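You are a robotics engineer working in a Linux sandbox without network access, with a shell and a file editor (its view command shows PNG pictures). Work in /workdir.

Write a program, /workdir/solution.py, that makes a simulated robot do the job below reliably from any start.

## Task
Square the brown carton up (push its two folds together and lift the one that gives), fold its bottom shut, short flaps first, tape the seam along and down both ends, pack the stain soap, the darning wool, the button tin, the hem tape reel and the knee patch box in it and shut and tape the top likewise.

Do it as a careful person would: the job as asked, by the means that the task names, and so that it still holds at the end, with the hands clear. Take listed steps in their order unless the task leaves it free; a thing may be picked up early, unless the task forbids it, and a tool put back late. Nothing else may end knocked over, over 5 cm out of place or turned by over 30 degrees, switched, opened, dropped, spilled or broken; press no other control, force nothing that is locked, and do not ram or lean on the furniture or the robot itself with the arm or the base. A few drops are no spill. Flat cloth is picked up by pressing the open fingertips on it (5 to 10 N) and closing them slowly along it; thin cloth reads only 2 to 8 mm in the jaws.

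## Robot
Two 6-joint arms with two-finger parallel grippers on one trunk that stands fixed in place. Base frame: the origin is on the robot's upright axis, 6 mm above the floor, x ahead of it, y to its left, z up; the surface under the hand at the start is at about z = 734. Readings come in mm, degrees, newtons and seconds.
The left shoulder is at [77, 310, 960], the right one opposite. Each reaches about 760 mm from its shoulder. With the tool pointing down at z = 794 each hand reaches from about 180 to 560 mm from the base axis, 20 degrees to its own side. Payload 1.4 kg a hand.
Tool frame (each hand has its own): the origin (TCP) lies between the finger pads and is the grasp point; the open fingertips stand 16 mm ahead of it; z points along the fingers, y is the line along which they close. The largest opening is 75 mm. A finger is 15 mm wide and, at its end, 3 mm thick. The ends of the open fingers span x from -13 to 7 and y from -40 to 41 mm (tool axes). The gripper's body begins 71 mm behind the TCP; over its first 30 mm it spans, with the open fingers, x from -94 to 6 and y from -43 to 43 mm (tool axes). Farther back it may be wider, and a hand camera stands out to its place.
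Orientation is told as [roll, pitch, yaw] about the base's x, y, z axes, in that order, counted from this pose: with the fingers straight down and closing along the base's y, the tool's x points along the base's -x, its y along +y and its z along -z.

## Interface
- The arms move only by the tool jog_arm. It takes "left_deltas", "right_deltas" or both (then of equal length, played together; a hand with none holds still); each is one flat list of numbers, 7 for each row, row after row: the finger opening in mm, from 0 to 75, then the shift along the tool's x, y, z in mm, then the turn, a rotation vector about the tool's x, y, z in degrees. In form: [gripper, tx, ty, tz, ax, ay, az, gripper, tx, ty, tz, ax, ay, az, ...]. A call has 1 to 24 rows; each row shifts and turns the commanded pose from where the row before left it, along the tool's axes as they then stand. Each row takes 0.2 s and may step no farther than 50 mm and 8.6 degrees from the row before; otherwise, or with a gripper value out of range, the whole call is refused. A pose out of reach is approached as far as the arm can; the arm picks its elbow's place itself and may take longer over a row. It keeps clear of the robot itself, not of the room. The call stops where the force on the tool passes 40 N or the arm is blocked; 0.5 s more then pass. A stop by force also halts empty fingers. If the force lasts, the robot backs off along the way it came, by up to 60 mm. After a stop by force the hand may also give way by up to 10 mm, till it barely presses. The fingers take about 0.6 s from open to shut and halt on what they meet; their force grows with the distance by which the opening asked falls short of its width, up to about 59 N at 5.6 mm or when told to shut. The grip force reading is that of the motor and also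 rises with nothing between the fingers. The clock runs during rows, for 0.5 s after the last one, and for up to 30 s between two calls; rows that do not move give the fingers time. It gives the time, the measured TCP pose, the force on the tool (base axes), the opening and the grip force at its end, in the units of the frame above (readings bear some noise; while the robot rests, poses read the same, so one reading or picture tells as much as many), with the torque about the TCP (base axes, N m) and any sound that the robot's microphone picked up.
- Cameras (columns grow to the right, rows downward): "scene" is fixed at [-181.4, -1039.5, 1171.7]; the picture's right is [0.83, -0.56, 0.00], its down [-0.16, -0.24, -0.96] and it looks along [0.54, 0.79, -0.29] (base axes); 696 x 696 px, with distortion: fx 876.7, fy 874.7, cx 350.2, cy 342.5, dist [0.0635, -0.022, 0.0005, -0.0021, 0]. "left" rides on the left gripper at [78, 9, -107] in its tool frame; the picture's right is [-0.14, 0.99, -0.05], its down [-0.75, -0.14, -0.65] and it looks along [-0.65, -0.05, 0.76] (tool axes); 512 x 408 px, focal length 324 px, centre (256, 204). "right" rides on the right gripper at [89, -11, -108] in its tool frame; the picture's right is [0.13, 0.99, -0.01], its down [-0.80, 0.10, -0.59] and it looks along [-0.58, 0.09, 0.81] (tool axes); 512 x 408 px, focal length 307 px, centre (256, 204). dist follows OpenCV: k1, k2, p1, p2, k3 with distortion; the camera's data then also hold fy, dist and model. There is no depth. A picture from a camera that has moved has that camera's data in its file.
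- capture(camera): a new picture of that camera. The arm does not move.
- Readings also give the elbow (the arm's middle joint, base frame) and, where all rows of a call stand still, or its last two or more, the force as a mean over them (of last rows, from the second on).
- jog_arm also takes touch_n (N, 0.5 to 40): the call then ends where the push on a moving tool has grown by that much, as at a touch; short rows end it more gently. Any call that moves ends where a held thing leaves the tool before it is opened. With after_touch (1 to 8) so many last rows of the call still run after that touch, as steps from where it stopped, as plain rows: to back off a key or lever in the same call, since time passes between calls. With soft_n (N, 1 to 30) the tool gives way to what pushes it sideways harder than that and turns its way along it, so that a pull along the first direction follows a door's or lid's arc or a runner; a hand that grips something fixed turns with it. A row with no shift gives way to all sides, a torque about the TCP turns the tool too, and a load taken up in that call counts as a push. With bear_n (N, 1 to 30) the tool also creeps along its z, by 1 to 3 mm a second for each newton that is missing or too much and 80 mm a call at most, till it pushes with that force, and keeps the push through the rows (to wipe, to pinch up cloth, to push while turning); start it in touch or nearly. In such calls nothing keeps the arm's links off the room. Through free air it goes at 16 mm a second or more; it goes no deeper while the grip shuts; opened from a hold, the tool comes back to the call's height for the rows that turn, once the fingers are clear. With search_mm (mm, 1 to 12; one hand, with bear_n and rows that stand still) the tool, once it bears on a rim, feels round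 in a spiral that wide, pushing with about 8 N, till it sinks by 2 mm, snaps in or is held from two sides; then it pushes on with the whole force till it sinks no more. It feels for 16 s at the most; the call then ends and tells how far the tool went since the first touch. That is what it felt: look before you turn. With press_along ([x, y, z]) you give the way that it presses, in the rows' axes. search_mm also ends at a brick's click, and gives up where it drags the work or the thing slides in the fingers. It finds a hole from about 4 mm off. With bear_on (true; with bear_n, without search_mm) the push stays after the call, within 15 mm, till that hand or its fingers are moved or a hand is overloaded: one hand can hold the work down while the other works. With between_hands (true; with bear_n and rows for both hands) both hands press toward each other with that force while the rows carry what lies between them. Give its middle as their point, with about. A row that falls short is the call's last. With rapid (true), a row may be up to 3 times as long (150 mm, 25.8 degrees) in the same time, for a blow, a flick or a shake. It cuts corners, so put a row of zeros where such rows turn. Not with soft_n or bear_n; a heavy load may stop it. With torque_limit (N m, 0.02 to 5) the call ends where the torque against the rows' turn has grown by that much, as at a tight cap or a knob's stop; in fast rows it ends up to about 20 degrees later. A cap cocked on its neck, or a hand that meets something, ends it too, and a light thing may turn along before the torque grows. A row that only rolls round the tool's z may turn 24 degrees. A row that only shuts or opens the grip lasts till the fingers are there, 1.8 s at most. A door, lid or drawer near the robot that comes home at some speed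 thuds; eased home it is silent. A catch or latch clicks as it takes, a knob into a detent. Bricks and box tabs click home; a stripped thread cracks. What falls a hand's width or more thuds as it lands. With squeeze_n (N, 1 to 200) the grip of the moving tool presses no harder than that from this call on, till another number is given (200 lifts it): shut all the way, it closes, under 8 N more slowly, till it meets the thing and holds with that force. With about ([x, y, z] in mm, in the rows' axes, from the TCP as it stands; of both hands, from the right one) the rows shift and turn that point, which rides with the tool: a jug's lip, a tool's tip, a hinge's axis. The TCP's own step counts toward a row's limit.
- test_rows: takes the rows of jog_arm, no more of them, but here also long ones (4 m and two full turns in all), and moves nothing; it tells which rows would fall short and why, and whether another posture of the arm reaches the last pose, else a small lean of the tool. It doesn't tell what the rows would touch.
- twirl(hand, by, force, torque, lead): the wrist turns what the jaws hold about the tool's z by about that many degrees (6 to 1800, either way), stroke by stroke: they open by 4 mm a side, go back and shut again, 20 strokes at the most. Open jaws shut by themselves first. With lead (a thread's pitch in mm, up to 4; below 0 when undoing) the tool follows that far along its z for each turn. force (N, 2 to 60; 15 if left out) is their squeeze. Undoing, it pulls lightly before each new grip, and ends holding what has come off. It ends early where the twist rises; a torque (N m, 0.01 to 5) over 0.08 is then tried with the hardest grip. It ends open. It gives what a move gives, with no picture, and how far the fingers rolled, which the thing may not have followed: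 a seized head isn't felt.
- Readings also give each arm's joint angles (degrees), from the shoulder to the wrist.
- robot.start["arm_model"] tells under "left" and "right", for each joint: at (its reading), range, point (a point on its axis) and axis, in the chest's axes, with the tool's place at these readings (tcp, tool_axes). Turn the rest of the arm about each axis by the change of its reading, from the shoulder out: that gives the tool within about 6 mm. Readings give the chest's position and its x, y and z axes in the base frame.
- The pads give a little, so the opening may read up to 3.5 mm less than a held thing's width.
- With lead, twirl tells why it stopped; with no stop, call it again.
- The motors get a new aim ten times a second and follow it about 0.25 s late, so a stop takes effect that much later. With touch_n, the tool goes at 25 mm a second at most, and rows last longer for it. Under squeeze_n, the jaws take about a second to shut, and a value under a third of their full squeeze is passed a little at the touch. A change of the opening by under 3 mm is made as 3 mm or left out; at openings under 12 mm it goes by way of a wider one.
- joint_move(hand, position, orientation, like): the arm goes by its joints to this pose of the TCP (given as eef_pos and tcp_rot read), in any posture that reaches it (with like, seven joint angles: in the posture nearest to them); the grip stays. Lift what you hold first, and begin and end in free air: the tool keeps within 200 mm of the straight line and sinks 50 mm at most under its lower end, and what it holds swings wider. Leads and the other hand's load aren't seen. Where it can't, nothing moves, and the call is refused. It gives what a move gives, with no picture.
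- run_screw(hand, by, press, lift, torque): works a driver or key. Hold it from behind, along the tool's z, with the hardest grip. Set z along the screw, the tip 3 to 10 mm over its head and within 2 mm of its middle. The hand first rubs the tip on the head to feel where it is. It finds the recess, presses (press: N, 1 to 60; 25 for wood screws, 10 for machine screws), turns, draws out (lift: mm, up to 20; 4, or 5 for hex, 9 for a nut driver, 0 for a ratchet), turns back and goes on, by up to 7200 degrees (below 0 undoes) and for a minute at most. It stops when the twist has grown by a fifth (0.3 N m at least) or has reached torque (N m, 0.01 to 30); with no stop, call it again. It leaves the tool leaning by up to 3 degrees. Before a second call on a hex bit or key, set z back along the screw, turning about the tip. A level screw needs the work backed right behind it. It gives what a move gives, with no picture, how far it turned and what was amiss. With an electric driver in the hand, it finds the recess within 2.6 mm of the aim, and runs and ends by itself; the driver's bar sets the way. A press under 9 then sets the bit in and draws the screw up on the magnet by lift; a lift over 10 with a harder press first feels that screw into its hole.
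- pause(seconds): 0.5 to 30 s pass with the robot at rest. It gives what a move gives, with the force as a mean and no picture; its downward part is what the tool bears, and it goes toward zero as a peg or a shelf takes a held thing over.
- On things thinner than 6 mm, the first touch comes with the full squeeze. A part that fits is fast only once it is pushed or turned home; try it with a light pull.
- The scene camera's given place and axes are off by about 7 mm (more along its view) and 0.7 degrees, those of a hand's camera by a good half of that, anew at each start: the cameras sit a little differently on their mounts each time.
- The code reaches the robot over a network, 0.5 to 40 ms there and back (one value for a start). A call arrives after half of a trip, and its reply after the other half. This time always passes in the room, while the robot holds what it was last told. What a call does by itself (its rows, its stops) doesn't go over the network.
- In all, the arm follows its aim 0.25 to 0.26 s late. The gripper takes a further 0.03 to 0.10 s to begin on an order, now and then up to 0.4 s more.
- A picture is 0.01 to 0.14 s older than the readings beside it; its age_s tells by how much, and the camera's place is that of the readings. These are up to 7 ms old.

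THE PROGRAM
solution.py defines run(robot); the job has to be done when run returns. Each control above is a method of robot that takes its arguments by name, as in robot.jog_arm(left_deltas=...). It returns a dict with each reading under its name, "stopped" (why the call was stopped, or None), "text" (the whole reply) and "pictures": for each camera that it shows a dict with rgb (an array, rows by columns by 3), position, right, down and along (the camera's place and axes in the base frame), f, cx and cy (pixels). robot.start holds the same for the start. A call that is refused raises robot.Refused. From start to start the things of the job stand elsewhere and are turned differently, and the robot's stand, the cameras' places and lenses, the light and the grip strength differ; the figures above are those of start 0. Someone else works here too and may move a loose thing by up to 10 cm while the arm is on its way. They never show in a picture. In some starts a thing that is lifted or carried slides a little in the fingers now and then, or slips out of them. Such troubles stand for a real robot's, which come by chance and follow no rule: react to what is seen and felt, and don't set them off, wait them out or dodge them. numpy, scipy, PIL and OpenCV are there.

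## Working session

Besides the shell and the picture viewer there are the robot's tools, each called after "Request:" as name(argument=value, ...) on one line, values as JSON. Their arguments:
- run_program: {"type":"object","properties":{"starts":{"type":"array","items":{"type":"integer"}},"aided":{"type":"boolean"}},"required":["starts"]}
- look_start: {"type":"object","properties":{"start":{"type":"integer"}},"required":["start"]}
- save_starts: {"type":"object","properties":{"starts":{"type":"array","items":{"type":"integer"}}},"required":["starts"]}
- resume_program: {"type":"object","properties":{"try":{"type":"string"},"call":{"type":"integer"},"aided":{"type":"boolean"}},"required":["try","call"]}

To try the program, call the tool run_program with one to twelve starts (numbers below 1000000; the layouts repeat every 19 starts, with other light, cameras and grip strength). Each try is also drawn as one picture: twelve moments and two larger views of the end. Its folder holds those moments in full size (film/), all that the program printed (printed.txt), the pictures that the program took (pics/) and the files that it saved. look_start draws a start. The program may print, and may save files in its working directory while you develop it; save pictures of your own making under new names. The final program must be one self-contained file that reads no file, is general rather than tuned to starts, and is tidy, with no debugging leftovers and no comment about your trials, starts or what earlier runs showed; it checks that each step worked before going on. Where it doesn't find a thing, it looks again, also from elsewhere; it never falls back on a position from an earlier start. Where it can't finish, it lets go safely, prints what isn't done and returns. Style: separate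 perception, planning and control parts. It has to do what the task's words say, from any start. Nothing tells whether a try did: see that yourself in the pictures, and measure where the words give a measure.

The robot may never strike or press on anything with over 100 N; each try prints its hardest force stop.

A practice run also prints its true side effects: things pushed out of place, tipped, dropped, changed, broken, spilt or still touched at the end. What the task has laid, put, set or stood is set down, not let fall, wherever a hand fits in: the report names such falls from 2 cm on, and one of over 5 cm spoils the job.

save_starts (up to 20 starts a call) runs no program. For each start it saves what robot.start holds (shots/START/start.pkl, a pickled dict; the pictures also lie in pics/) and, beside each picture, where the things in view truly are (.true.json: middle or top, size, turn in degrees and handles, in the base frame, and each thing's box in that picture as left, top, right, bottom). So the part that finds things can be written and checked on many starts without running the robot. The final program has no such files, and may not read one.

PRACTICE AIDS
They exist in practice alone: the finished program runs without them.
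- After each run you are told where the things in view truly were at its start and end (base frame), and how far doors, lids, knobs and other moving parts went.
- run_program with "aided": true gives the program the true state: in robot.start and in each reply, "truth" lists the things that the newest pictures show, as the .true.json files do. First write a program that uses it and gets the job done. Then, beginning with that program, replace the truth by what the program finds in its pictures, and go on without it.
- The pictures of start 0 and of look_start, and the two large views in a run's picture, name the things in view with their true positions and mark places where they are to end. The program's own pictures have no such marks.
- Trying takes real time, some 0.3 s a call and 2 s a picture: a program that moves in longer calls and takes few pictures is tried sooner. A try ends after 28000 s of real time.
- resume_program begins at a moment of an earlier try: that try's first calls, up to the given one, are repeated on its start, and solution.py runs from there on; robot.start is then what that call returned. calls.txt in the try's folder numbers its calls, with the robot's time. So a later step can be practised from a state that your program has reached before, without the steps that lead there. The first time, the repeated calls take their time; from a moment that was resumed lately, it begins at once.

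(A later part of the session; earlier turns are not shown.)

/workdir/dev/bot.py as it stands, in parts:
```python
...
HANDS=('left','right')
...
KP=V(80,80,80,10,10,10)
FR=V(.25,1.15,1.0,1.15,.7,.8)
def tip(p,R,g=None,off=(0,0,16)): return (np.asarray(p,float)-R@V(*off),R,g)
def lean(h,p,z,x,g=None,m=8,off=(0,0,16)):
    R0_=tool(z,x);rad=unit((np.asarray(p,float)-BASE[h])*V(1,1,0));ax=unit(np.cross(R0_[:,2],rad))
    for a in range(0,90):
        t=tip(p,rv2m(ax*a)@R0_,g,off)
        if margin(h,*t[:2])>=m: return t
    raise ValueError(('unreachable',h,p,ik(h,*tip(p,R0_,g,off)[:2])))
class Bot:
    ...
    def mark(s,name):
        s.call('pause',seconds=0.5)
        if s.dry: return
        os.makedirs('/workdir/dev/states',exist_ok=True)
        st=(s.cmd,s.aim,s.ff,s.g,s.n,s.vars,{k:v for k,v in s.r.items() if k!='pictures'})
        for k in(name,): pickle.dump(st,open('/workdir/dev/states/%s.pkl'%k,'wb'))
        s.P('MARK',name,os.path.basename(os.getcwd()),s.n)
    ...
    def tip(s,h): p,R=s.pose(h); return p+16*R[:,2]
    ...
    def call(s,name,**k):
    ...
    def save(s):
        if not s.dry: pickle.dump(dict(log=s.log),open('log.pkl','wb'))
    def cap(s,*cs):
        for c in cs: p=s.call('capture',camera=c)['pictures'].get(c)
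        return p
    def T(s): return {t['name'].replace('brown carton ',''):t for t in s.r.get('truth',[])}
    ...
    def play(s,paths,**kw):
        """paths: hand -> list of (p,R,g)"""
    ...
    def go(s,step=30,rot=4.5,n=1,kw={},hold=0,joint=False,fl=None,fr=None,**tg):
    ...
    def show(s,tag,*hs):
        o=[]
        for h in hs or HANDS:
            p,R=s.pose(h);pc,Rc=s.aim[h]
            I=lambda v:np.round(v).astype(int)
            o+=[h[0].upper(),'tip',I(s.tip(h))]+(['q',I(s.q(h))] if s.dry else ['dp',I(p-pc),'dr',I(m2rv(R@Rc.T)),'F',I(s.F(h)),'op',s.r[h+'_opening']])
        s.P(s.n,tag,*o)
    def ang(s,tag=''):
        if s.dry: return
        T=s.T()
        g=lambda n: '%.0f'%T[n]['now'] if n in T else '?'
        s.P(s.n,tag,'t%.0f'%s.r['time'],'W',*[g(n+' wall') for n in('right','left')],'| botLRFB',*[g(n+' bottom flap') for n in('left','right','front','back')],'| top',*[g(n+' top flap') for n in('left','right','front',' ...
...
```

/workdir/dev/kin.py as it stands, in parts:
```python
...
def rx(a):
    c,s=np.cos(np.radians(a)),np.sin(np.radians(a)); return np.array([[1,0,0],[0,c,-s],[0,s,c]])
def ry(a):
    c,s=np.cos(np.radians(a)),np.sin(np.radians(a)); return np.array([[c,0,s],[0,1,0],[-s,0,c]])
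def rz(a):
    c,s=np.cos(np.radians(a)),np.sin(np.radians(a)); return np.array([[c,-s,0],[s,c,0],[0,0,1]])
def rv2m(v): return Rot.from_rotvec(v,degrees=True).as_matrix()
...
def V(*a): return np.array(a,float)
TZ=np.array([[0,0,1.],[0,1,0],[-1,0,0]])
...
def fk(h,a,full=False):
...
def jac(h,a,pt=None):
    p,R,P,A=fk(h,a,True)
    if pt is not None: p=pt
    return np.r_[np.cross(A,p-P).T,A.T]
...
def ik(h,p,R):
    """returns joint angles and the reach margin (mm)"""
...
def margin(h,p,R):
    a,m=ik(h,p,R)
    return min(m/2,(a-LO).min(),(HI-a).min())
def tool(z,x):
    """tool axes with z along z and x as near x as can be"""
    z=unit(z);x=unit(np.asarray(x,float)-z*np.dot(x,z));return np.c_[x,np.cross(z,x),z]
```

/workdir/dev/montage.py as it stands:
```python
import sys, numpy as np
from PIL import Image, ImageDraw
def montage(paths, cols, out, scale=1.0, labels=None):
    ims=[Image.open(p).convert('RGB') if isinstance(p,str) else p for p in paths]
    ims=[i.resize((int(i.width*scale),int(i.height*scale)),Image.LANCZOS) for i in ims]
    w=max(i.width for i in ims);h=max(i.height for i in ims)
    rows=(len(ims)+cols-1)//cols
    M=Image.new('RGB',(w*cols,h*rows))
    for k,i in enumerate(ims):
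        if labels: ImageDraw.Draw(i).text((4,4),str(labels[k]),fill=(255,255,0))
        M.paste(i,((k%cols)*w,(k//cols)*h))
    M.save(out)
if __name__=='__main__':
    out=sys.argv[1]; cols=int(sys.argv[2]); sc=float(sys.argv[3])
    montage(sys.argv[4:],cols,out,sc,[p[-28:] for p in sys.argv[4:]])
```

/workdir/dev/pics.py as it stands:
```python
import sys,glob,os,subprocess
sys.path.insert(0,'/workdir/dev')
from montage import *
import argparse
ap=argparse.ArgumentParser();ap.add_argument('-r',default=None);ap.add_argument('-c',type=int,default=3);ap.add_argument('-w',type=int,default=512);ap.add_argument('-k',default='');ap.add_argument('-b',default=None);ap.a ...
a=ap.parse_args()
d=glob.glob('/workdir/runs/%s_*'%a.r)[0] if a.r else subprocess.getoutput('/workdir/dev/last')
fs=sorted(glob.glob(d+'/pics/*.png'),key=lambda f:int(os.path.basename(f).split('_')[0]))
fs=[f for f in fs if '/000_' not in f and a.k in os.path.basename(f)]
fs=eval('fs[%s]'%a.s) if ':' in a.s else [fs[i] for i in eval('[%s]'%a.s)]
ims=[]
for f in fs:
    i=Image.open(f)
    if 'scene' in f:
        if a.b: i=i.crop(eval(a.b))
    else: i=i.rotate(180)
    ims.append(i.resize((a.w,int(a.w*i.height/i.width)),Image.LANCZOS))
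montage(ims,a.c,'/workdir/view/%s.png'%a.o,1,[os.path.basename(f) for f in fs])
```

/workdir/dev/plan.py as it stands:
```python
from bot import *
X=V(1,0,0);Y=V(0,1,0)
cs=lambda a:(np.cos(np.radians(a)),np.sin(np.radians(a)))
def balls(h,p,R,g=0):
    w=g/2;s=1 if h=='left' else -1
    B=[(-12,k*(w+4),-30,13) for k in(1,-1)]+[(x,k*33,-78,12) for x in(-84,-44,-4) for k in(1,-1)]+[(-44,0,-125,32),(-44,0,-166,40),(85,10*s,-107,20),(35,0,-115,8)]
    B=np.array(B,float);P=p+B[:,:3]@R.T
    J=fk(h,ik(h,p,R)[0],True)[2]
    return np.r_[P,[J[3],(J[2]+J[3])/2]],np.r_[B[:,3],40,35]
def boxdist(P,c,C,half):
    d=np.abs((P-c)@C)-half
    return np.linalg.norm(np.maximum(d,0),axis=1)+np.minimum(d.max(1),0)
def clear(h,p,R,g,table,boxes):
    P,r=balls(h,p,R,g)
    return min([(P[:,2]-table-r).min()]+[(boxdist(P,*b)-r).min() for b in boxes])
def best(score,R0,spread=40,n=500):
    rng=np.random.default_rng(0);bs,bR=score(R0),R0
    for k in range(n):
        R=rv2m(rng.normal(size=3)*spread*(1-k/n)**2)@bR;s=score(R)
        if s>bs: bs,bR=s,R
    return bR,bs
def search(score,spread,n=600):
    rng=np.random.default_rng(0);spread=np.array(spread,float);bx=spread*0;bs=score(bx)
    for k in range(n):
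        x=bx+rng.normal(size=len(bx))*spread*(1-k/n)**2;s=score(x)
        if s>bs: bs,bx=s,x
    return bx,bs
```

```bash
cd /workdir && cat $(dev/last)/log.txt && python3 dev/pics.py -b 80,120,500,500 -c 4 -w 390
```

```text
resumed 64.0 64.0 [-0.1 -0.1  0. ]
35 at L tip [331  82 930] dp [1 2 0] dr [0 0 0] F [ 3 -2  0] op 74.9 R tip [ 365 -207  898] dp [-4 -4 -4] dr [-1  1  0] F [-4 -2  2] op 59.8
37  t71 W 85 85 | botLRFB 0 -0 1 1 | top ? 0 ? 0 | [476.0, -176.0, 749.0] -88.0 0
38 shut L tip [331  82 930] dp [1 2 0] dr [0 0 0] F [ 4 -2  0] op 74.9 R tip [ 378 -202  931] dp [ 3  1 11] dr [ 1 -3  0] F [ 0  1 -3] op 3.5
38  t72 W 85 85 | botLRFB 0 -0 1 -12 | top 1 0 ? 0 | [474.0, -172.0, 757.0] -88.0 6
39 30 R tip [ 434 -202 1011] dp [13  1 12] dr [ 0 -4 -1] F [-2 -1 -2] op 2.9
40  t75 W 81 81 | botLRFB 0 -0 1 -10 | top ? 0 ? 0 | [439.0, -165.0, 814.0] -89.0 33
41 60 R tip [ 489 -205 1031] dp [18 -2 17] dr [ 0 -6  0] F [-4 -2 -2] op 2.9
42  t77 W 77 77 | botLRFB 0 -0 1 -9 | top ? 0 ? 0 | [429.0, -158.0, 845.0] -88.0 54
43 90 R tip [ 543 -209 1015] dp [38 -6 52] dr [  0 -14   0] F [-2 -2  7] op 2.9
44  t80 W 73 73 | botLRFB 0 -0 1 7 | top ? 0 ? 0 | [455.0, -158.0, 861.0] -88.0 70
MARK stoodheld 017_start7 45
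46  t82 W 73 73 | botLRFB 0 -0 1 1 | top ? 0 3 0 | [432.0, -158.0, 848.0] -88.0 53
49  t84 W 73 73 | botLRFB 0 -0 1 -1 | top -0 0 ? 0 | [427.0, -158.0, 845.0] -88.0 51
MARK stood 017_start7 50
```

View /workdir/view/a.png

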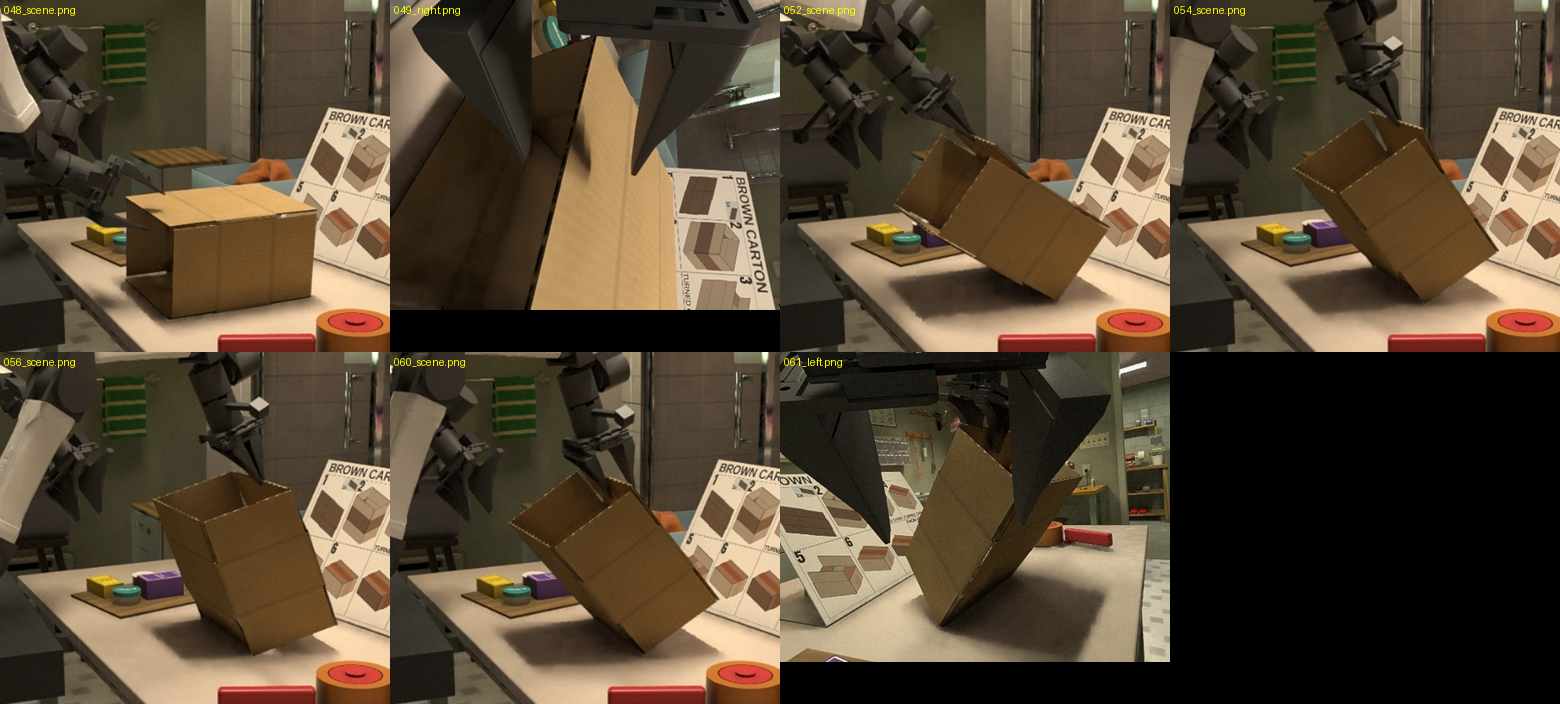

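```bash
cd /workdir
cat > dev/e8.py <<'EOF'
from plan import *
def run(robot):
    b=Bot(robot,'open');tz=748;h='right'
    def pose(a,out=0,g=0):
        P=V(np.interp(a,[0,60],[586,365]),-203,tz+np.interp(a,[0,10,55,63],[0,14,14,-2]))
        pit=np.interp(a,[0,60,90],[28,72,80]);R=ry(pit)@rx(-90)@TZ
        H=P+ry(a)@V(-176,0,153)
        return H-ry(pit if g==0 or a else 0)@X*55-out*X,R,g
    b.go(right=(pose(0,45)[0],ry(33)@rx(-90)@TZ,60),left=lean('left',V(330,80,930),V(1,-1,-1.5),-Z,75),joint=True)
    b.go(right=pose(0,0,60),step=10,hold=1);b.show('at');b.cap('scene');b.ang()
    b.go(right=pose(0),n=3,hold=2);b.show('shut');b.ang()
    for a0,a1 in((0,54),(54,66),(66,90)):
        b.play({h:[pose(a) for a in range(a0+2,a1+1,2)]});b.show(a1,h);b.cap('scene');b.ang()
    b.mark('stoodheld')
    b.go(right=pose(90,0,40),hold=2);b.ang()
    b.go(right=(pose(90)[0]+50*Z,ry(68)@rx(-90)@TZ),step=8);b.cap('scene','left');b.ang()
    b.mark('stood')
    b.save()
EOF
python3 dev/bot.py e8 open && dev/use e8
```

```text
35 at L tip [330  80 930] q [-37 -12  42  17  -5   6] R tip [ 369 -203  893] q [ 44  -6  72 -30 -37 -66]
37 shut L tip [330  80 930] q [-37 -12  42  17  -5   6] R tip [ 376 -203  919] q [ 42 -13  69 -20 -37 -67]
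39 54 R tip [ 393 -203 1030] q [ 28   1   3  66 -10 -64]
41 66 R tip [ 422 -203 1006] q [ 24  11  -5  69  -7 -66]
43 90 R tip [ 511 -203  960] q [ 19  38 -34  77  -3 -72]
```

Request:
resume_program(try="008_start7", call=33, aided=true)

```text
start 7: the program ran to its end; ended at 89 s after 17 calls; force stops 0; side effects: none; picture: runs/018_start7/film.png
truly, at the start (base frame, mm): brown carton middle [497.0, -123.0, 749.0], turned -88.0 degrees; stain soap middle [374.0, 167.0, 768.0], turned 13.0 degrees; brown carton inside top [452.0, -125.0, 826.0], turned -88.0 degrees; darning wool middle [472.0, 114.0, 774.0], turned 96.0 degrees; button tin middle [396.0, 86.0, 767.0], turned 166.0 degrees; hem tape reel middle [459.0, 180.0, 768.0], turned -138.0 degrees; knee patch box middle [573.0, 154.0, 765.0], turned 73.0 degrees; brown carton left bottom flap middle [411.0, -91.0, 756.0], turned to 0.0 degrees (shut 90.0, open 0.0); brown carton front bottom flap middle [408.0, -126.0, 749.0], turned to 0.0 degrees (shut 90.0, open 0.0); brown carton left wall middle [495.0, -88.0, 756.0], turned to 2.0 degrees (shut 90.0, open 0.0); brown carton back bottom flap middle [413.0, -276.0, 759.0], turned to 0.0 degrees (shut 90.0, open 0.0); brown carton right bottom flap middle [418.0, -311.0, 752.0], turned to -0.0 degrees (shut 90.0, open 0.0); brown carton back wall middle [502.0, -273.0, 759.0], turned to 178.0 degrees (shut 90.0, open 0.0); brown carton left top flap middle [580.0, -85.0, 756.0], turned to 0.0 degrees (shut 90.0, open 0.0); brown carton front top flap middle [585.0, -120.0, 749.0], turned to 0.0 degrees (shut 90.0, open 0.0); brown carton right wall middle [503.0, -308.0, 752.0], turned to 2.0 degrees (shut 90.0, open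 0.0)
truly, at the end (base frame, mm): brown carton middle [358.0, -177.0, 874.0], turned -88.0 degrees; stain soap middle [374.0, 167.0, 768.0], turned 13.0 degrees; brown carton inside top [434.0, -174.0, 919.0], turned -88.0 degrees; darning wool middle [472.0, 114.0, 774.0], turned 96.0 degrees; button tin middle [396.0, 86.0, 767.0], turned 166.0 degrees; knee patch box middle [573.0, 154.0, 765.0], turned 73.0 degrees; brown carton back bottom flap middle [509.0, -197.0, 963.0], turned to 1.0 degrees (shut 90.0, open 0.0); brown carton right bottom flap middle [438.0, -299.0, 959.0], turned to -0.4 degrees (shut 90.0, open 0.0); brown carton back wall middle [510.0, -197.0, 874.0], turned to 100.2 degrees (shut 90.0, open 0.0); brown carton left bottom flap middle [430.0, -75.0, 959.0], turned to 0.0 degrees (shut 90.0, open 0.0); brown carton front bottom flap middle [358.0, -177.0, 963.0], turned to 1.1 degrees (shut 90.0, open 0.0); brown carton right wall middle [438.0, -299.0, 874.0], turned to 79.8 degrees (shut 90.0, open 0.0); brown carton left wall middle [430.0, -75.0, 874.0], turned to 79.8 degrees (shut 90.0, open 0.0); brown carton back top flap middle [509.0, -197.0, 785.0], turned to 1.2 degrees (shut 90.0, open 0.0); goods board middle [474.0, 135.0, 751.0], turned -74.0 degrees; brown carton left top flap middle [430.0, -76.0, 789.0], turned to 1.4 degrees (shut 90.0, open 0.0)
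truly, parts that move: brown carton left bottom flap turns from 90 (shut) to 0 (open) degrees: 0 at the start, 0 to 0 on the way, 0 at the end; brown carton front bottom flap turns from 90 (shut) to 0 (open) degrees: 0 at the start, 0 to 1.2 on the way, 1.1 at the end; brown carton left wall turns from 90 (shut) to 0 (open) degrees: 2 at the start, 2 to 82.7 on the way, 79.8 at the end; brown carton back bottom flap turns from 90 (shut) to 0 (open) degrees: 0 at the start, -16.2 to 10.5 on the way, 1 at the end; brown carton right bottom flap turns from 90 (shut) to 0 (open) degrees: -0 at the start, -0.4 to -0 on the way, -0.4 at the end; brown carton back wall turns from 90 (shut) to 0 (open) degrees: 178 at the start, 97.3 to 178 on the way, 100.2 at the end; brown carton left top flap turns from 90 (shut) to 0 (open) degrees: 0 at the start, 0 to 1.4 on the way, 1.4 at the end; brown carton front top flap turns from 90 (shut) to 0 (open) degrees: 0 at the start, 0 to 1.1 on the way, 1.1 at the end
```

```bash
cd /workdir && cat $(dev/last)/log.txt && python3 dev/pics.py -b 80,120,500,500 -c 4 -w 350 -s 2:
```

```text
resumed 64.0 64.0 [-0.1 -0.1  0. ]
35 at L tip [330  82 929] dp [ 0  2 -1] dr [0 0 0] F [ 2 -2  0] op 74.9 R tip [ 367 -206  890] dp [-2 -3 -4] dr [-1  1  0] F [-2  1  4] op 59.8
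36  t71 W 83 83 | botLRFB 0 -0 1 0 | top 1 0 ? 0 | [460.0, -185.0, 749.0] -90.0 0
37 shut L tip [330  82 929] dp [ 0  2 -1] dr [0 0 0] F [4 0 1] op 74.9 R tip [ 379 -203  931] dp [ 4  0 11] dr [ 2 -3  0] F [ 0  0 -4] op 2.6
37  t73 W 78 78 | botLRFB 0 -0 1 -16 | top 1 0 ? 0 | [450.0, -169.0, 761.0] -90.0 7
39 54 R tip [ 392 -204 1025] dp [-1 -1 -5] dr [-1  0  0] F [-5 -1 -5] op 2.6
40  t79 W 78 78 | botLRFB 0 -0 1 -8 | top 1 0 ? 0 | [305.0, -175.0, 862.0] -88.0 59
41 66 R tip [ 423 -203 1009] dp [1 0 3] dr [ 0 -1 -1] F [-4 -1 -1] op 2.6
42  t81 W 80 80 | botLRFB 0 -0 1 -3 | top 1 0 ? 0 | [313.0, -176.0, 866.0] -89.0 69
43 90 R tip [ 507 -202  968] dp [-4  1  8] dr [0 0 0] F [-9 -4 -2] op 2.6
44  t84 W 80 80 | botLRFB 0 -0 1 10 | top 1 0 ? 2 | [364.0, -177.0, 874.0] -88.0 90
MARK stoodheld 018_start7 45
46  t86 W 80 80 | botLRFB 0 -0 1 1 | top 1 0 ? 1 | [358.0, -177.0, 874.0] -88.0 90
49  t88 W 80 80 | botLRFB 0 -0 1 1 | top 1 ? ? 1 | [358.0, -177.0, 874.0] -88.0 90
MARK stood 018_start7 50
```

View /workdir/view/a.png

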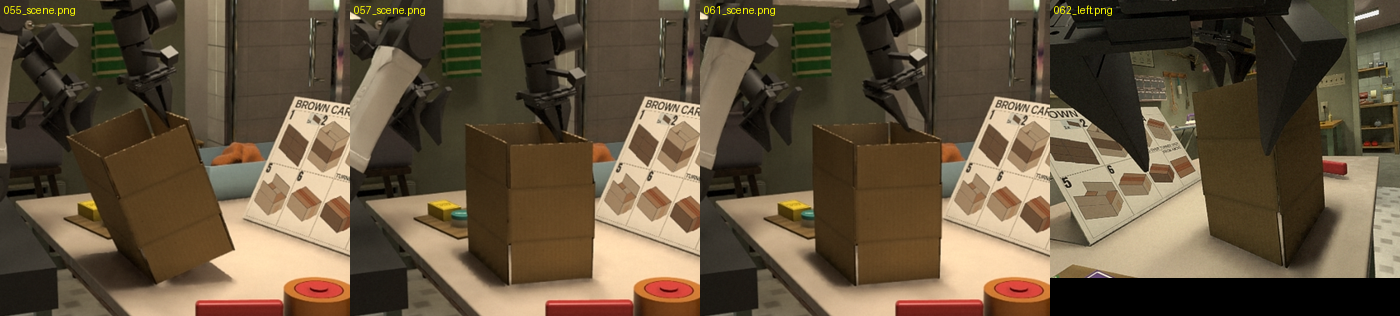

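```bash
cd /workdir
cat > dev/plan.py <<'EOF'
from bot import *
X=V(1,0,0);Y=V(0,1,0)
cs=lambda a:(np.cos(np.radians(a)),np.sin(np.radians(a)))
up=lambda t,z:(t[0]+z*Z,*t[1:])
def balls(h,p,R,g=0,tips=False):
    w=(g or 0)/2;s=1 if h=='left' else -1
    B=[(x,k*(w+y),z,r) for k in(1,-1) for x,y,z,r in[(-3,2,9,5)]*tips+[(-7,3,-15,8),(-14,5,-38,13),(-10,5,-60,14),(-42,5,-58,14)]]
    B+=[(x,k*33,-80,12) for x in(-84,-44,-4) for k in(1,-1)]+[(-44,0,-120,32),(-44,0,-166,38),(-95,0,-166,32),(85,10*s,-107,18),(50,0,-118,8),(15,0,-128,8)]
    B=np.array(B,float);P=p+B[:,:3]@R.T
    J=fk(h,ik(h,p,R)[0],True)[2]
    return np.r_[P,[J[3],.75*J[3]+.25*J[2],(J[2]+J[3])/2]],np.r_[B[:,3],40,38,38]
def boxdist(P,boxes):
    c,C,half=[np.array(a) for a in zip(*boxes)]
    d=np.abs(np.einsum('pbi,bij->pbj',P[:,None]-c,C))-half
    return (np.linalg.norm(np.maximum(d,0),axis=2)+np.minimum(d.max(2),0)).min(1)
def clear(h,p,R,g,table,boxes):
    P,r=balls(h,p,R,g)
    return (np.minimum(P[:,2]-table,boxdist(P,boxes))-r).min()
def apart(a,b):
    (P,r),(Q,s)=balls('left',*a),balls('right',*b)
    return (np.linalg.norm(P[:,None]-Q,axis=2)-r[:,None]-s).min()
def search(score,spread,n=600):
    rng=np.random.default_rng(0);spread=np.array(spread,float);bx=spread*0;bs=score(bx)
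    for k in range(n):
        x=bx+rng.normal(size=len(bx))*spread*(1-k/n)**2;s=score(x)
        if s>bs: bs,bx=s,x
    return bx,bs
class Box:
    """standing carton: c = middle of the rim (long hinge height), yaw of the long axis. flaps: 0:+a 1:+b 2:-a 3:-b"""
    def __init__(s,c,yaw): s.c=np.array(c,float);s.C=rz(yaw);s.a,s.b=s.C.T[:2]
    def out(s,k): return s.C@rz(90*k)@X
    def flap(s,k,ang):
        o=s.out(k);H=s.c+o*(75 if k%2 else 110)-Z*(0 if k%2 else 4)
        e=Z*cs(ang)[0]-o*cs(ang)[1];n=o*cs(ang)[0]+Z*cs(ang)[1]
        return H,e,n,np.cross(Z,o)
    def on(s,k,ang,r,side=0,off=6):
        H,e,n,t=s.flap(k,ang);return H+r*e+off*n+side*t
    def boxes(s,angs):
        B=[(s.c-88*Z+s.out(k)*(76 if k%2 else 111),s.C@rz(90*k),V(2,110 if k%2 else 75,88)) for k in range(4)]
        for k,a in enumerate(angs):
            if a is not None:
                H,e,n,t=s.flap(k,a);B.append((H+37.5*e+1.5*n,np.c_[e,n,t],V(37.5,2,110 if k%2 else 72)))
        return B
GUN=(V(508,-522,777),rz(-21),V(154,63,29));TRAY=(V(474,135,771),rz(-74),V(95,145,23))
EOF
cat > dev/e9.py <<'EOF'
from plan import *
def run(robot):
    b=Bot(robot,'stood');tz=748;B=Box((434,-187,925),-88);K={'right':0,'left':2};xs={}
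    def pose(h,x,a,off=6):
        R=rv2m(x[:3]+x[3:6]*a/130)@tool(-B.out(K[h])-Z,-X)
        return tip(B.on(K[h],a,50,np.clip(x[6],-25,25),off),R,0)
    for h in HANDS:
        def sc(x):
            return min(min(15,margin(h,*pose(h,x,a)[:2]),clear(h,*pose(h,x,a),tz,B.boxes([None,0,None,0])),clear(h,*pose(h,x,a),tz,B.boxes([a,None,a,None]))*3,(B.out(K[h])@(balls(h,*pose(h,x,a))[0]-B.c).T).min()-25) for a in(-15,45,90,130))-.02*np.linalg.norm(x[3:])
        xs[h],m=search(sc,[25]*7);b.P(h,xs[h],m)
    b.go(**{h:up(pose(h,xs[h],-10,15),55) for h in HANDS},joint=True)
    b.go(**{h:pose(h,xs[h],-10,15) for h in HANDS},step=10);b.show('at');b.cap('scene');b.ang()
    def sweep(a0,a1):
        n=int(abs(a1-a0)/6);b.play({h:[pose(h,xs[h],a) for a in np.linspace(a0,a1,n+1)[1:]] for h in HANDS}); b.ang(a1)
    sweep(-10,45);b.show('');b.cap('scene');sweep(45,95);b.show('');b.cap('scene');sweep(95,0);sweep(0,140);b.show('');b.cap('scene','left','right')
    b.mark('short140')
    sweep(140,30);b.call('pause',seconds=10);b.ang()
    b.go(**{h:up(pose(h,xs[h],-10,15),55) for h in HANDS});b.cap('scene','left','right');b.ang()
    b.mark('short')
    b.save()
EOF
python3 dev/bot.py e9 stood && dev/use e9
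```

```text
left [  7.6   7.7  33.7  15.8 -52.3 -61.9  -9.6] 13.338242002680733
right [ -7.3  25.9 -56.5 -23.7 -31.1  45.7 -26.8] 13.68305067915624
53 at L tip [439 -53 968] q [-33  26  -7  38 -16 -80] R tip [ 414 -321  968] q [-24  19   2  67  33  45]
55  L tip [ 441 -108  961] q [-40  40 -30  47 -11 -51] R tip [ 412 -267  961] q [-12  18   1  66  27  34]
57  L tip [ 441 -127  923] q [-44  46 -34  44  -7 -24] R tip [ 411 -248  923] q [-4 20  4 59 19 20]
60  L tip [ 441 -113  887] q [-46  42 -20  32  -3   3] R tip [ 412 -261  887] q [ 0 21  8 53 12  4]
```

Request:
resume_program(try="018_start7", call=50, aided=true)

```text
start 7: the program ran to its end; ended at 138 s after 21 calls; force stops 0; side effects: none; picture: runs/019_start7/film.png
truly, at the start (base frame, mm): brown carton middle [497.0, -123.0, 749.0], turned -88.0 degrees; stain soap middle [374.0, 167.0, 768.0], turned 13.0 degrees; brown carton inside top [452.0, -125.0, 826.0], turned -88.0 degrees; darning wool middle [472.0, 114.0, 774.0], turned 96.0 degrees; button tin middle [396.0, 86.0, 767.0], turned 166.0 degrees; hem tape reel middle [459.0, 180.0, 768.0], turned -138.0 degrees; knee patch box middle [573.0, 154.0, 765.0], turned 73.0 degrees; brown carton left bottom flap middle [411.0, -91.0, 756.0], turned to 0.0 degrees (shut 90.0, open 0.0); brown carton front bottom flap middle [408.0, -126.0, 749.0], turned to 0.0 degrees (shut 90.0, open 0.0); brown carton left wall middle [495.0, -88.0, 756.0], turned to 2.0 degrees (shut 90.0, open 0.0); brown carton back bottom flap middle [413.0, -276.0, 759.0], turned to 0.0 degrees (shut 90.0, open 0.0); brown carton right bottom flap middle [418.0, -311.0, 752.0], turned to -0.0 degrees (shut 90.0, open 0.0); brown carton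 back wall middle [502.0, -273.0, 759.0], turned to 178.0 degrees (shut 90.0, open 0.0); brown carton left top flap middle [580.0, -85.0, 756.0], turned to 0.0 degrees (shut 90.0, open 0.0); brown carton front top flap middle [585.0, -120.0, 749.0], turned to 0.0 degrees (shut 90.0, open 0.0); brown carton right wall middle [503.0, -308.0, 752.0], turned to 2.0 degrees (shut 90.0, open 0.0)
truly, at the end (base frame, mm): brown carton middle [368.0, -239.0, 874.0], turned -36.0 degrees; stain soap middle [374.0, 167.0, 768.0], turned 13.0 degrees; darning wool middle [472.0, 114.0, 774.0], turned 96.0 degrees; knee patch box middle [573.0, 154.0, 765.0], turned 73.0 degrees; brown carton front bottom flap middle [368.0, -239.0, 963.0], turned to -0.3 degrees (shut 90.0, open 0.0); brown carton left bottom flap middle [350.0, -144.0, 959.0], turned to 2.8 degrees (shut 90.0, open 0.0); brown carton right bottom flap middle [527.0, -273.0, 959.0], turned to 3.9 degrees (shut 90.0, open 0.0); brown carton back bottom flap middle [510.0, -178.0, 963.0], turned to -1.5 degrees (shut 90.0, open 0.0); brown carton left wall middle [349.0, -142.0, 874.0], turned to 58.3 degrees (shut 90.0, open 0.0); brown carton right wall middle [529.0, -276.0, 874.0], turned to 58.3 degrees (shut 90.0, open 0.0); brown carton back wall middle [509.0, -179.0, 874.0], turned to 121.7 degrees (shut 90.0, open 0.0); brown carton front top flap middle [369.0, -239.0, 785.0], turned to 0.6 degrees (shut 90.0, open 0.0); brown carton left top flap middle [350.0, -143.0, 789.0], turned to 1.0 degrees (shut 90.0, open 0.0); brown carton right top flap middle [528.0, -276.0, 789.0], turned to 0.2 degrees (shut 90.0, open 0.0); brown carton back top flap middle [510.0, -179.0, 785.0], turned to -0.5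 degrees (shut 90.0, open 0.0); goods board middle [474.0, 135.0, 751.0], turned -74.0 degrees
truly, parts that move: brown carton left bottom flap turns from 90 (shut) to 0 (open) degrees: 0 at the start, 0 to 13.4 on the way, 2.8 at the end; brown carton front bottom flap turns from 90 (shut) to 0 (open) degrees: 0 at the start, -5.6 to 1.2 on the way, -0.3 at the end; brown carton left wall turns from 90 (shut) to 0 (open) degrees: 2 at the start, 2 to 82.7 on the way, 58.3 at the end; brown carton back bottom flap turns from 90 (shut) to 0 (open) degrees: 0 at the start, -16.2 to 10.5 on the way, -1.5 at the end; brown carton right bottom flap turns from 90 (shut) to 0 (open) degrees: -0 at the start, -1.1 to 12.6 on the way, 3.9 at the end; brown carton back wall turns from 90 (shut) to 0 (open) degrees: 178 at the start, 97.3 to 178 on the way, 121.7 at the end; brown carton left top flap turns from 90 (shut) to 0 (open) degrees: 0 at the start, 0 to 1.4 on the way, 1 at the end; brown carton front top flap turns from 90 (shut) to 0 (open) degrees: 0 at the start, -0.3 to 1.1 on the way, 0.6 at the end
```

```bash
cd /workdir && cat $(dev/last)/log.txt && python3 dev/pics.py -b 80,120,500,500 -c 5 -w 320
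```

```text
resumed 89.0 89.0 [ 0.1  0.  -0.3]
left [  7.6   7.7  33.7  15.8 -52.3 -61.9  -9.6] 13.338242002680733
right [ -7.3  25.9 -56.5 -23.7 -31.1  45.7 -26.8] 13.68305067915624
53 at L tip [435 -52 970] dp [-4  1  2] dr [0 0 0] F [ 0 -1  3] op 0.0 R tip [ 411 -321  965] dp [-2  1 -2] dr [0 1 0] F [ 2 -1  2] op 0.0
54  t106 W 80 80 | botLRFB 0 -1 1 1 | top 1 0 ? 1 | [357.0, -184.0, 874.0] -92.0 90
55 45 t108 W 76 76 | botLRFB 13 13 -1 -0 | top 1 0 1 ? | [364.0, -164.0, 874.0] -92.0 90
55  L tip [451 -84 965] dp [10 23  5] dr [ 2 -1  3] F [-7 10  0] op 0.0 R tip [ 413 -284  958] dp [  1 -17  -2] dr [-3  0 -1] F [-3 -5  0] op 0.0
57 95 t110 W 47 47 | botLRFB 11 10 -6 -5 | top 1 0 ? 0 | [374.0, -143.0, 874.0] -82.0 90
57  L tip [ 461 -103  937] dp [19 23 15] dr [ 2 -3  3] F [1 6 6] op 0.0 R tip [ 413 -270  925] dp [  2 -21   2] dr [-4  0 -2] F [-1 -5  6] op 0.0
59 0 t114 W 61 61 | botLRFB 5 6 -1 -2 | top 1 0 -0 ? | [355.0, -189.0, 874.0] -63.0 90
60 140 t119 W 30 30 | botLRFB 3 4 -1 -2 | top 1 0 1 -1 | [354.0, -159.0, 874.0] -48.0 90
60  L tip [ 453 -120  919] dp [11 -6 32] dr [-4 -4  1] F [0 2 5] op 0.0 R tip [ 420 -262  889] dp [ 8 -1  2] dr [ 1 -2 -1] F [ 2 -2  4] op 0.0
MARK short140 019_start7 64
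65 30 t124 W 58 58 | botLRFB 3 4 -0 -2 | top ? 0 1 -0 | [368.0, -239.0, 874.0] -36.0 90
66  t135 W 58 58 | botLRFB 3 4 -0 -2 | top ? 0 1 -0 | [368.0, -239.0, 874.0] -36.0 90
70  t137 W 58 58 | botLRFB 3 4 -0 -2 | top 1 0 1 -0 | [368.0, -239.0, 874.0] -36.0 90
MARK short 019_start7 71
```

View /workdir/view/a.png

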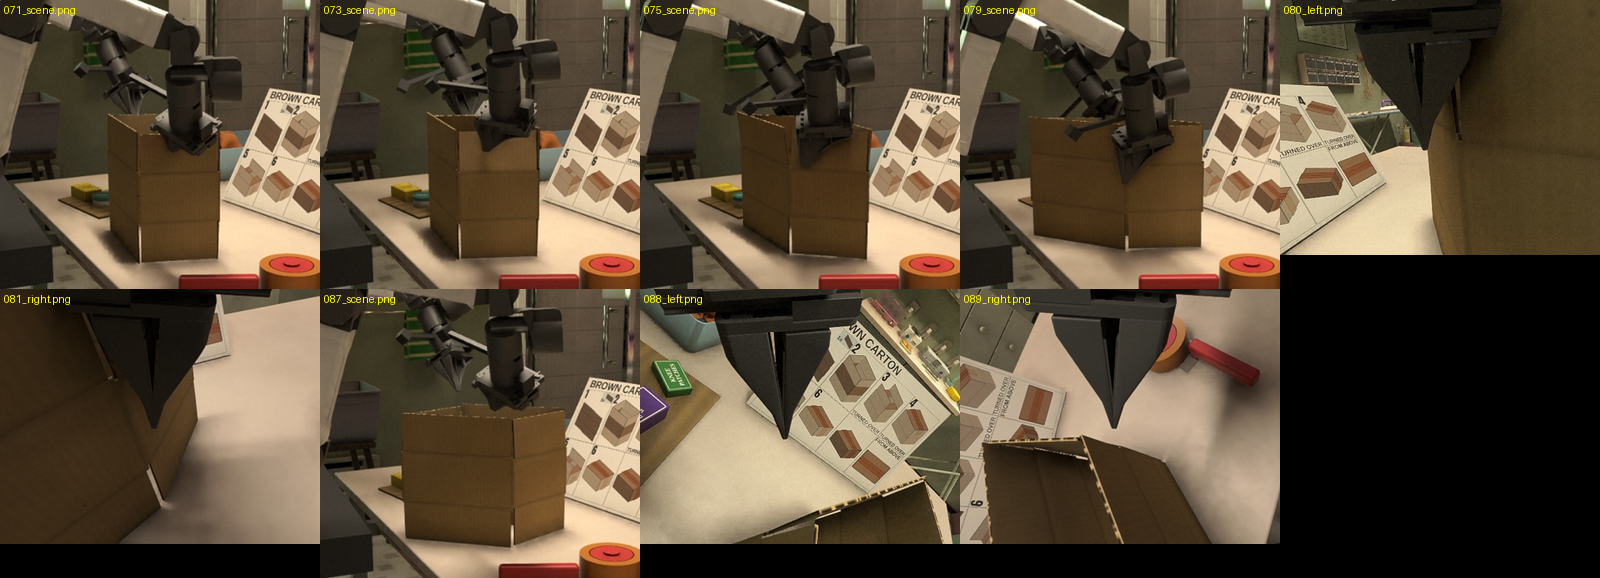

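```bash
cd /workdir
cat > dev/e9.py <<'EOF'
from plan import *
def force(b,h,pt=V(0,0,16)):
    q=b.q(h);qc=ik(h,*b.cmd[h])[0];p,R=b.pose(h);J=jac(h,q,p+R@pt)[:3]/1000
    w=1/(np.radians(FR)*KP);return np.linalg.lstsq(J.T*w[:,None],np.radians(qc-q-b.ff[h])*KP*w,rcond=None)[0]
def run(robot):
    b=Bot(robot,'stood');tz=748;B=Box((434,-187,925),-93);K={'right':0,'left':2};xs={}
    def pose(h,x,a,off=5):
        H,e,n,t=B.flap(K[h],a)
        R=rv2m(n*(x[2]+x[3]*a/130))@rv2m(t*(x[0]+x[1]*a/130))@tool(-B.out(K[h])-Z,-Z)
        return tip(B.on(K[h],a,52,0,off),R,70)
    for h in HANDS:
        def sc(x):
            return min(min(12,margin(h,*pose(h,x,a)[:2]),clear(h,*pose(h,x,a),tz,B.boxes([None,0,None,0])),clear(h,*pose(h,x,a),tz,B.boxes([a,None,a,None]))*3,(B.out(K[h])@(balls(h,*pose(h,x,a))[0]-B.c).T).min()-25) for a in(-15,45,90,130))-.03*np.linalg.norm(x[2:])-.01*abs(x[1])
        xs[h],m=search(sc,[20]*4,300);b.P(h,xs[h],m)
    b.go(right=(V(440,-330,1050),ry(62)@TZ),joint=True)
    b.go(**{h:up(pose(h,xs[h],-10,30),10) for h in HANDS},joint=True)
    b.go(**{h:pose(h,xs[h],-5) for h in HANDS},step=10);b.show('at');b.cap('scene');b.ang()
    F={h:0 for h in HANDS};a0=-5
    for a in[5,15,25,35,50,65,80,95,110,125]:
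        F1={}
        for h in HANDS:
            n=B.flap(K[h],a0)[2];lag=(b.tip(h)-B.on(K[h],a0,52,0,5))@n
            F1[h]=lag
        lag=np.mean(list(F1.values()));F1={h:np.clip(F[h]+.2*lag+(.7 if a<30 else 0),0,12) for h in HANDS}
        b.play({h:[(*pose(h,xs[h],a0+(a-a0)*s),-B.flap(K[h],a0+(a-a0)*s)[2]*(F[h]+(F1[h]-F[h])*s)) for s in(.25,.5,.75,1)] for h in HANDS})
        F=F1;a0=a;b.ang(a);b.P('    ff %.1f'%F['left'],*[force(b,h) for h in HANDS],'dp',*[b.pose(h)[0]-b.aim[h][0] for h in HANDS])
        if a in(35,95,125): b.cap('scene')
    b.mark('short140')
    b.go(left=(None,),right=(None,),fl=0*Z,fr=0*Z,n=3)
    b.play({h:[pose(h,xs[h],a) for a in range(120,-5,-6)] for h in HANDS});b.ang()
    b.call('pause',seconds=10);b.cap('scene','left','right');b.ang()
    b.mark('short')
    b.save()
EOF
python3 dev/bot.py e9 stood | grep -v ff && dev/use e9
```

```text
left [ 12.9 -19.3   0.    0. ] 11.806412153673884
right [ -0.1 -16.3  22.2 -28.7] 9.945217327485272
53 at L tip [440 -68 972] q [-31  31 -12  33 -49  44] R tip [ 428 -306  972] q [ -19    7   14   61   50 -110]
```

Request:
resume_program(try="018_start7", call=50, aided=true)

```text
start 7: the program ran to its end; ended at 136 s after 25 calls; force stops 0; side effects: none; picture: runs/020_start7/film.png
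truly, at the start (base frame, mm): brown carton middle [497.0, -123.0, 749.0], turned -88.0 degrees; stain soap middle [374.0, 167.0, 768.0], turned 13.0 degrees; brown carton inside top [452.0, -125.0, 826.0], turned -88.0 degrees; darning wool middle [472.0, 114.0, 774.0], turned 96.0 degrees; button tin middle [396.0, 86.0, 767.0], turned 166.0 degrees; hem tape reel middle [459.0, 180.0, 768.0], turned -138.0 degrees; knee patch box middle [573.0, 154.0, 765.0], turned 73.0 degrees; brown carton left bottom flap middle [411.0, -91.0, 756.0], turned to 0.0 degrees (shut 90.0, open 0.0); brown carton front bottom flap middle [408.0, -126.0, 749.0], turned to 0.0 degrees (shut 90.0, open 0.0); brown carton left wall middle [495.0, -88.0, 756.0], turned to 2.0 degrees (shut 90.0, open 0.0); brown carton back bottom flap middle [413.0, -276.0, 759.0], turned to 0.0 degrees (shut 90.0, open 0.0); brown carton right bottom flap middle [418.0, -311.0, 752.0], turned to -0.0 degrees (shut 90.0, open 0.0); brown carton back wall middle [502.0, -273.0, 759.0], turned to 178.0 degrees (shut 90.0, open 0.0); brown carton left top flap middle [580.0, -85.0, 756.0], turned to 0.0 degrees (shut 90.0, open 0.0); brown carton front top flap middle [585.0, -120.0, 749.0], turned to 0.0 degrees (shut 90.0, open 0.0); brown carton right wall middle [503.0, -308.0, 752.0], turned to 2.0 degrees (shut 90.0, open 0.0)
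truly, at the end (base frame, mm): brown carton middle [307.0, -195.0, 874.0], turned -54.0 degrees; brown carton right bottom flap middle [443.0, -254.0, 955.0], turned to 26.7 degrees (shut 90.0, open 0.0); brown carton back bottom flap middle [466.0, -157.0, 962.0], turned to -15.5 degrees (shut 90.0, open 0.0); brown carton right wall middle [447.0, -270.0, 874.0], turned to 65.8 degrees (shut 90.0, open 0.0); brown carton left bottom flap middle [319.0, -91.0, 959.0], turned to 4.1 degrees (shut 90.0, open 0.0); brown carton back wall middle [457.0, -163.0, 874.0], turned to 114.2 degrees (shut 90.0, open 0.0); brown carton left wall middle [318.0, -88.0, 874.0], turned to 65.8 degrees (shut 90.0, open 0.0); brown carton front bottom flap middle [307.0, -196.0, 963.0], turned to -1.4 degrees (shut 90.0, open 0.0); brown carton right top flap middle [447.0, -270.0, 789.0], turned to 0.2 degrees (shut 90.0, open 0.0); brown carton back top flap middle [457.0, -163.0, 785.0], turned to 0.3 degrees (shut 90.0, open 0.0); brown carton front top flap middle [308.0, -195.0, 785.0], turned to 0.9 degrees (shut 90.0, open 0.0); red tape gun middle [508.0, -522.0, 777.0], turned -21.0 degrees; carton leaflet middle [823.0, -141.0, 880.0], turned -76.0 degrees
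truly, parts that move: brown carton left bottom flap turns from 90 (shut) to 0 (open) degrees: 0 at the start, 0 to 16.2 on the way, 4.1 at the end; brown carton front bottom flap turns from 90 (shut) to 0 (open) degrees: 0 at the start, -6.6 to 1.1 on the way, -1.4 at the end; brown carton left wall turns from 90 (shut) to 0 (open) degrees: 2 at the start, 2 to 79.8 on the way, 65.8 at the end; brown carton back bottom flap turns from 90 (shut) to 0 (open) degrees: 0 at the start, -32 to 1 on the way, -15.5 at the end; brown carton right bottom flap turns from 90 (shut) to 0 (open) degrees: -0 at the start, -0.4 to 50.1 on the way, 26.7 at the end; brown carton back wall turns from 90 (shut) to 0 (open) degrees: 178 at the start, 100.2 to 178 on the way, 114.2 at the end; brown carton left top flap turns from 90 (shut) to 0 (open) degrees: 0 at the start, 0 to 1.4 on the way, 0.3 at the end; brown carton front top flap turns from 90 (shut) to 0 (open) degrees: 0 at the start, 0 to 3.3 on the way, 0.9 at the end
```

```bash
cd /workdir && cat $(dev/last)/log.txt && python3 dev/pics.py -b 80,120,500,500 -c 4 -w 380
```

```text
resumed 89.0 89.0 [ 0.1  0.  -0.3]
left [ 12.9 -19.3   0.    0. ] 11.806412153673884
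right [ -0.1 -16.3  22.2 -28.7] 9.945217327485272
53 at L tip [438 -66 973] dp [-2  2  1] dr [0 0 0] F [-6  5 -2] op 70.1 R tip [ 428 -306  972] dp [ 0  0 -1] dr [1 0 0] F [ 4 -4  1] op 69.8
54  t104 W 80 80 | botLRFB 0 -0 1 1 | top 1 0 1 ? | [358.0, -177.0, 874.0] -88.0 90
55 5 t105 W 80 80 | botLRFB 2 4 1 1 | top 1 0 ? 1 | [353.0, -181.0, 874.0] -84.0 90
    ff 0.8 [ 0.1 -1.7 -1.4] [ 0.2  1.8 -3. ] dp [-0.5  1.2  1.6] [2.8 0.1 1.8]
56 15 t107 W 79 79 | botLRFB 7 10 1 1 | top 1 0 ? 1 | [353.0, -182.0, 874.0] -82.0 90
    ff 1.6 [ 0.2 -3.5 -2.1] [ 0.5  3.3 -4.5] dp [-1.   4.8 -0.4] [ 3.6 -1.4  2.9]
57 25 t108 W 74 74 | botLRFB 9 15 0 -2 | top 1 0 ? 1 | [347.0, -184.0, 874.0] -76.0 90
    ff 3.0 [ 0.5 -5.6 -3.9] [ 0.4  4.7 -5.9] dp [-2.3  8.1 -1.4] [ 6.9 -3.1  5.8]
58 35 t110 W 71 71 | botLRFB 12 25 -2 -6 | top 1 0 ? 1 | [345.0, -186.0, 874.0] -74.0 90
    ff 4.1 [ 0.8 -6.5 -4.4] [-0.4  5.1 -7. ] dp [-5.   9.9 -3.8] [ 8.7 -2.1  6.7]
60 50 t111 W 63 63 | botLRFB 8 34 -2 -15 | top 1 0 0 2 | [337.0, -191.0, 874.0] -67.0 90
    ff 5.2 [ 0.1 -5.6 -3.2] [ -0.4   6.3 -10.9] dp [ -6.5  17.2 -23.8] [12.3 -5.4 10.9]
61 65 t112 W 58 58 | botLRFB 2 39 -2 -22 | top 1 0 0 2 | [336.0, -187.0, 874.0] -64.0 90
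    ff 5.6 [-0.1 -5.9 -4. ] [ -0.2   5.5 -14.2] dp [ -5.9  25.9 -32.8] [18.4 -4.1 18.3]
62 80 t114 W 58 58 | botLRFB 3 46 -2 -28 | top 1 0 2 0 | [334.0, -187.0, 874.0] -64.0 90
    ff 5.4 [ 0.8 -7.5 -8.6] [  1.2   6.5 -20.1] dp [ -5.3  30.8 -21.3] [15.9 -8.5 23.1]
63 95 t115 W 58 58 | botLRFB 4 47 -2 -29 | top 1 0 2 0 | [334.0, -187.0, 874.0] -64.0 90
    ff 6.2 [  1.2  -7.8 -13.7] [  2.9   6.2 -24.9] dp [-4.5 34.  -9.5] [ 14.  -12.6  34.2]
65 110 t116 W 58 58 | botLRFB 13 49 -5 -32 | top 1 0 3 -0 | [333.0, -188.0, 874.0] -64.0 90
    ff 8.2 [  0.1  -4.9 -13.2] [  5.7   4.7 -30.7] dp [  1.7  37.4 -17.9] [ 13.1 -13.   44.9]
66 125 t117 W 58 58 | botLRFB 14 50 -6 -32 | top 0 0 3 0 | [332.0, -188.0, 874.0] -64.0 90
    ff 9.0 [  0.6  -3.6 -15.2] [  8.3   2.9 -33.8] dp [ 1.2 39.2 -9.9] [ 12.3 -15.9  50. ]
MARK short140 020_start7 68
70  t124 W 66 66 | botLRFB 4 27 -1 -16 | top 0 0 1 0 | [307.0, -195.0, 874.0] -54.0 90
74  t135 W 66 66 | botLRFB 4 27 -1 -16 | top ? 0 1 0 | [307.0, -195.0, 874.0] -54.0 90
MARK short 020_start7 75
```

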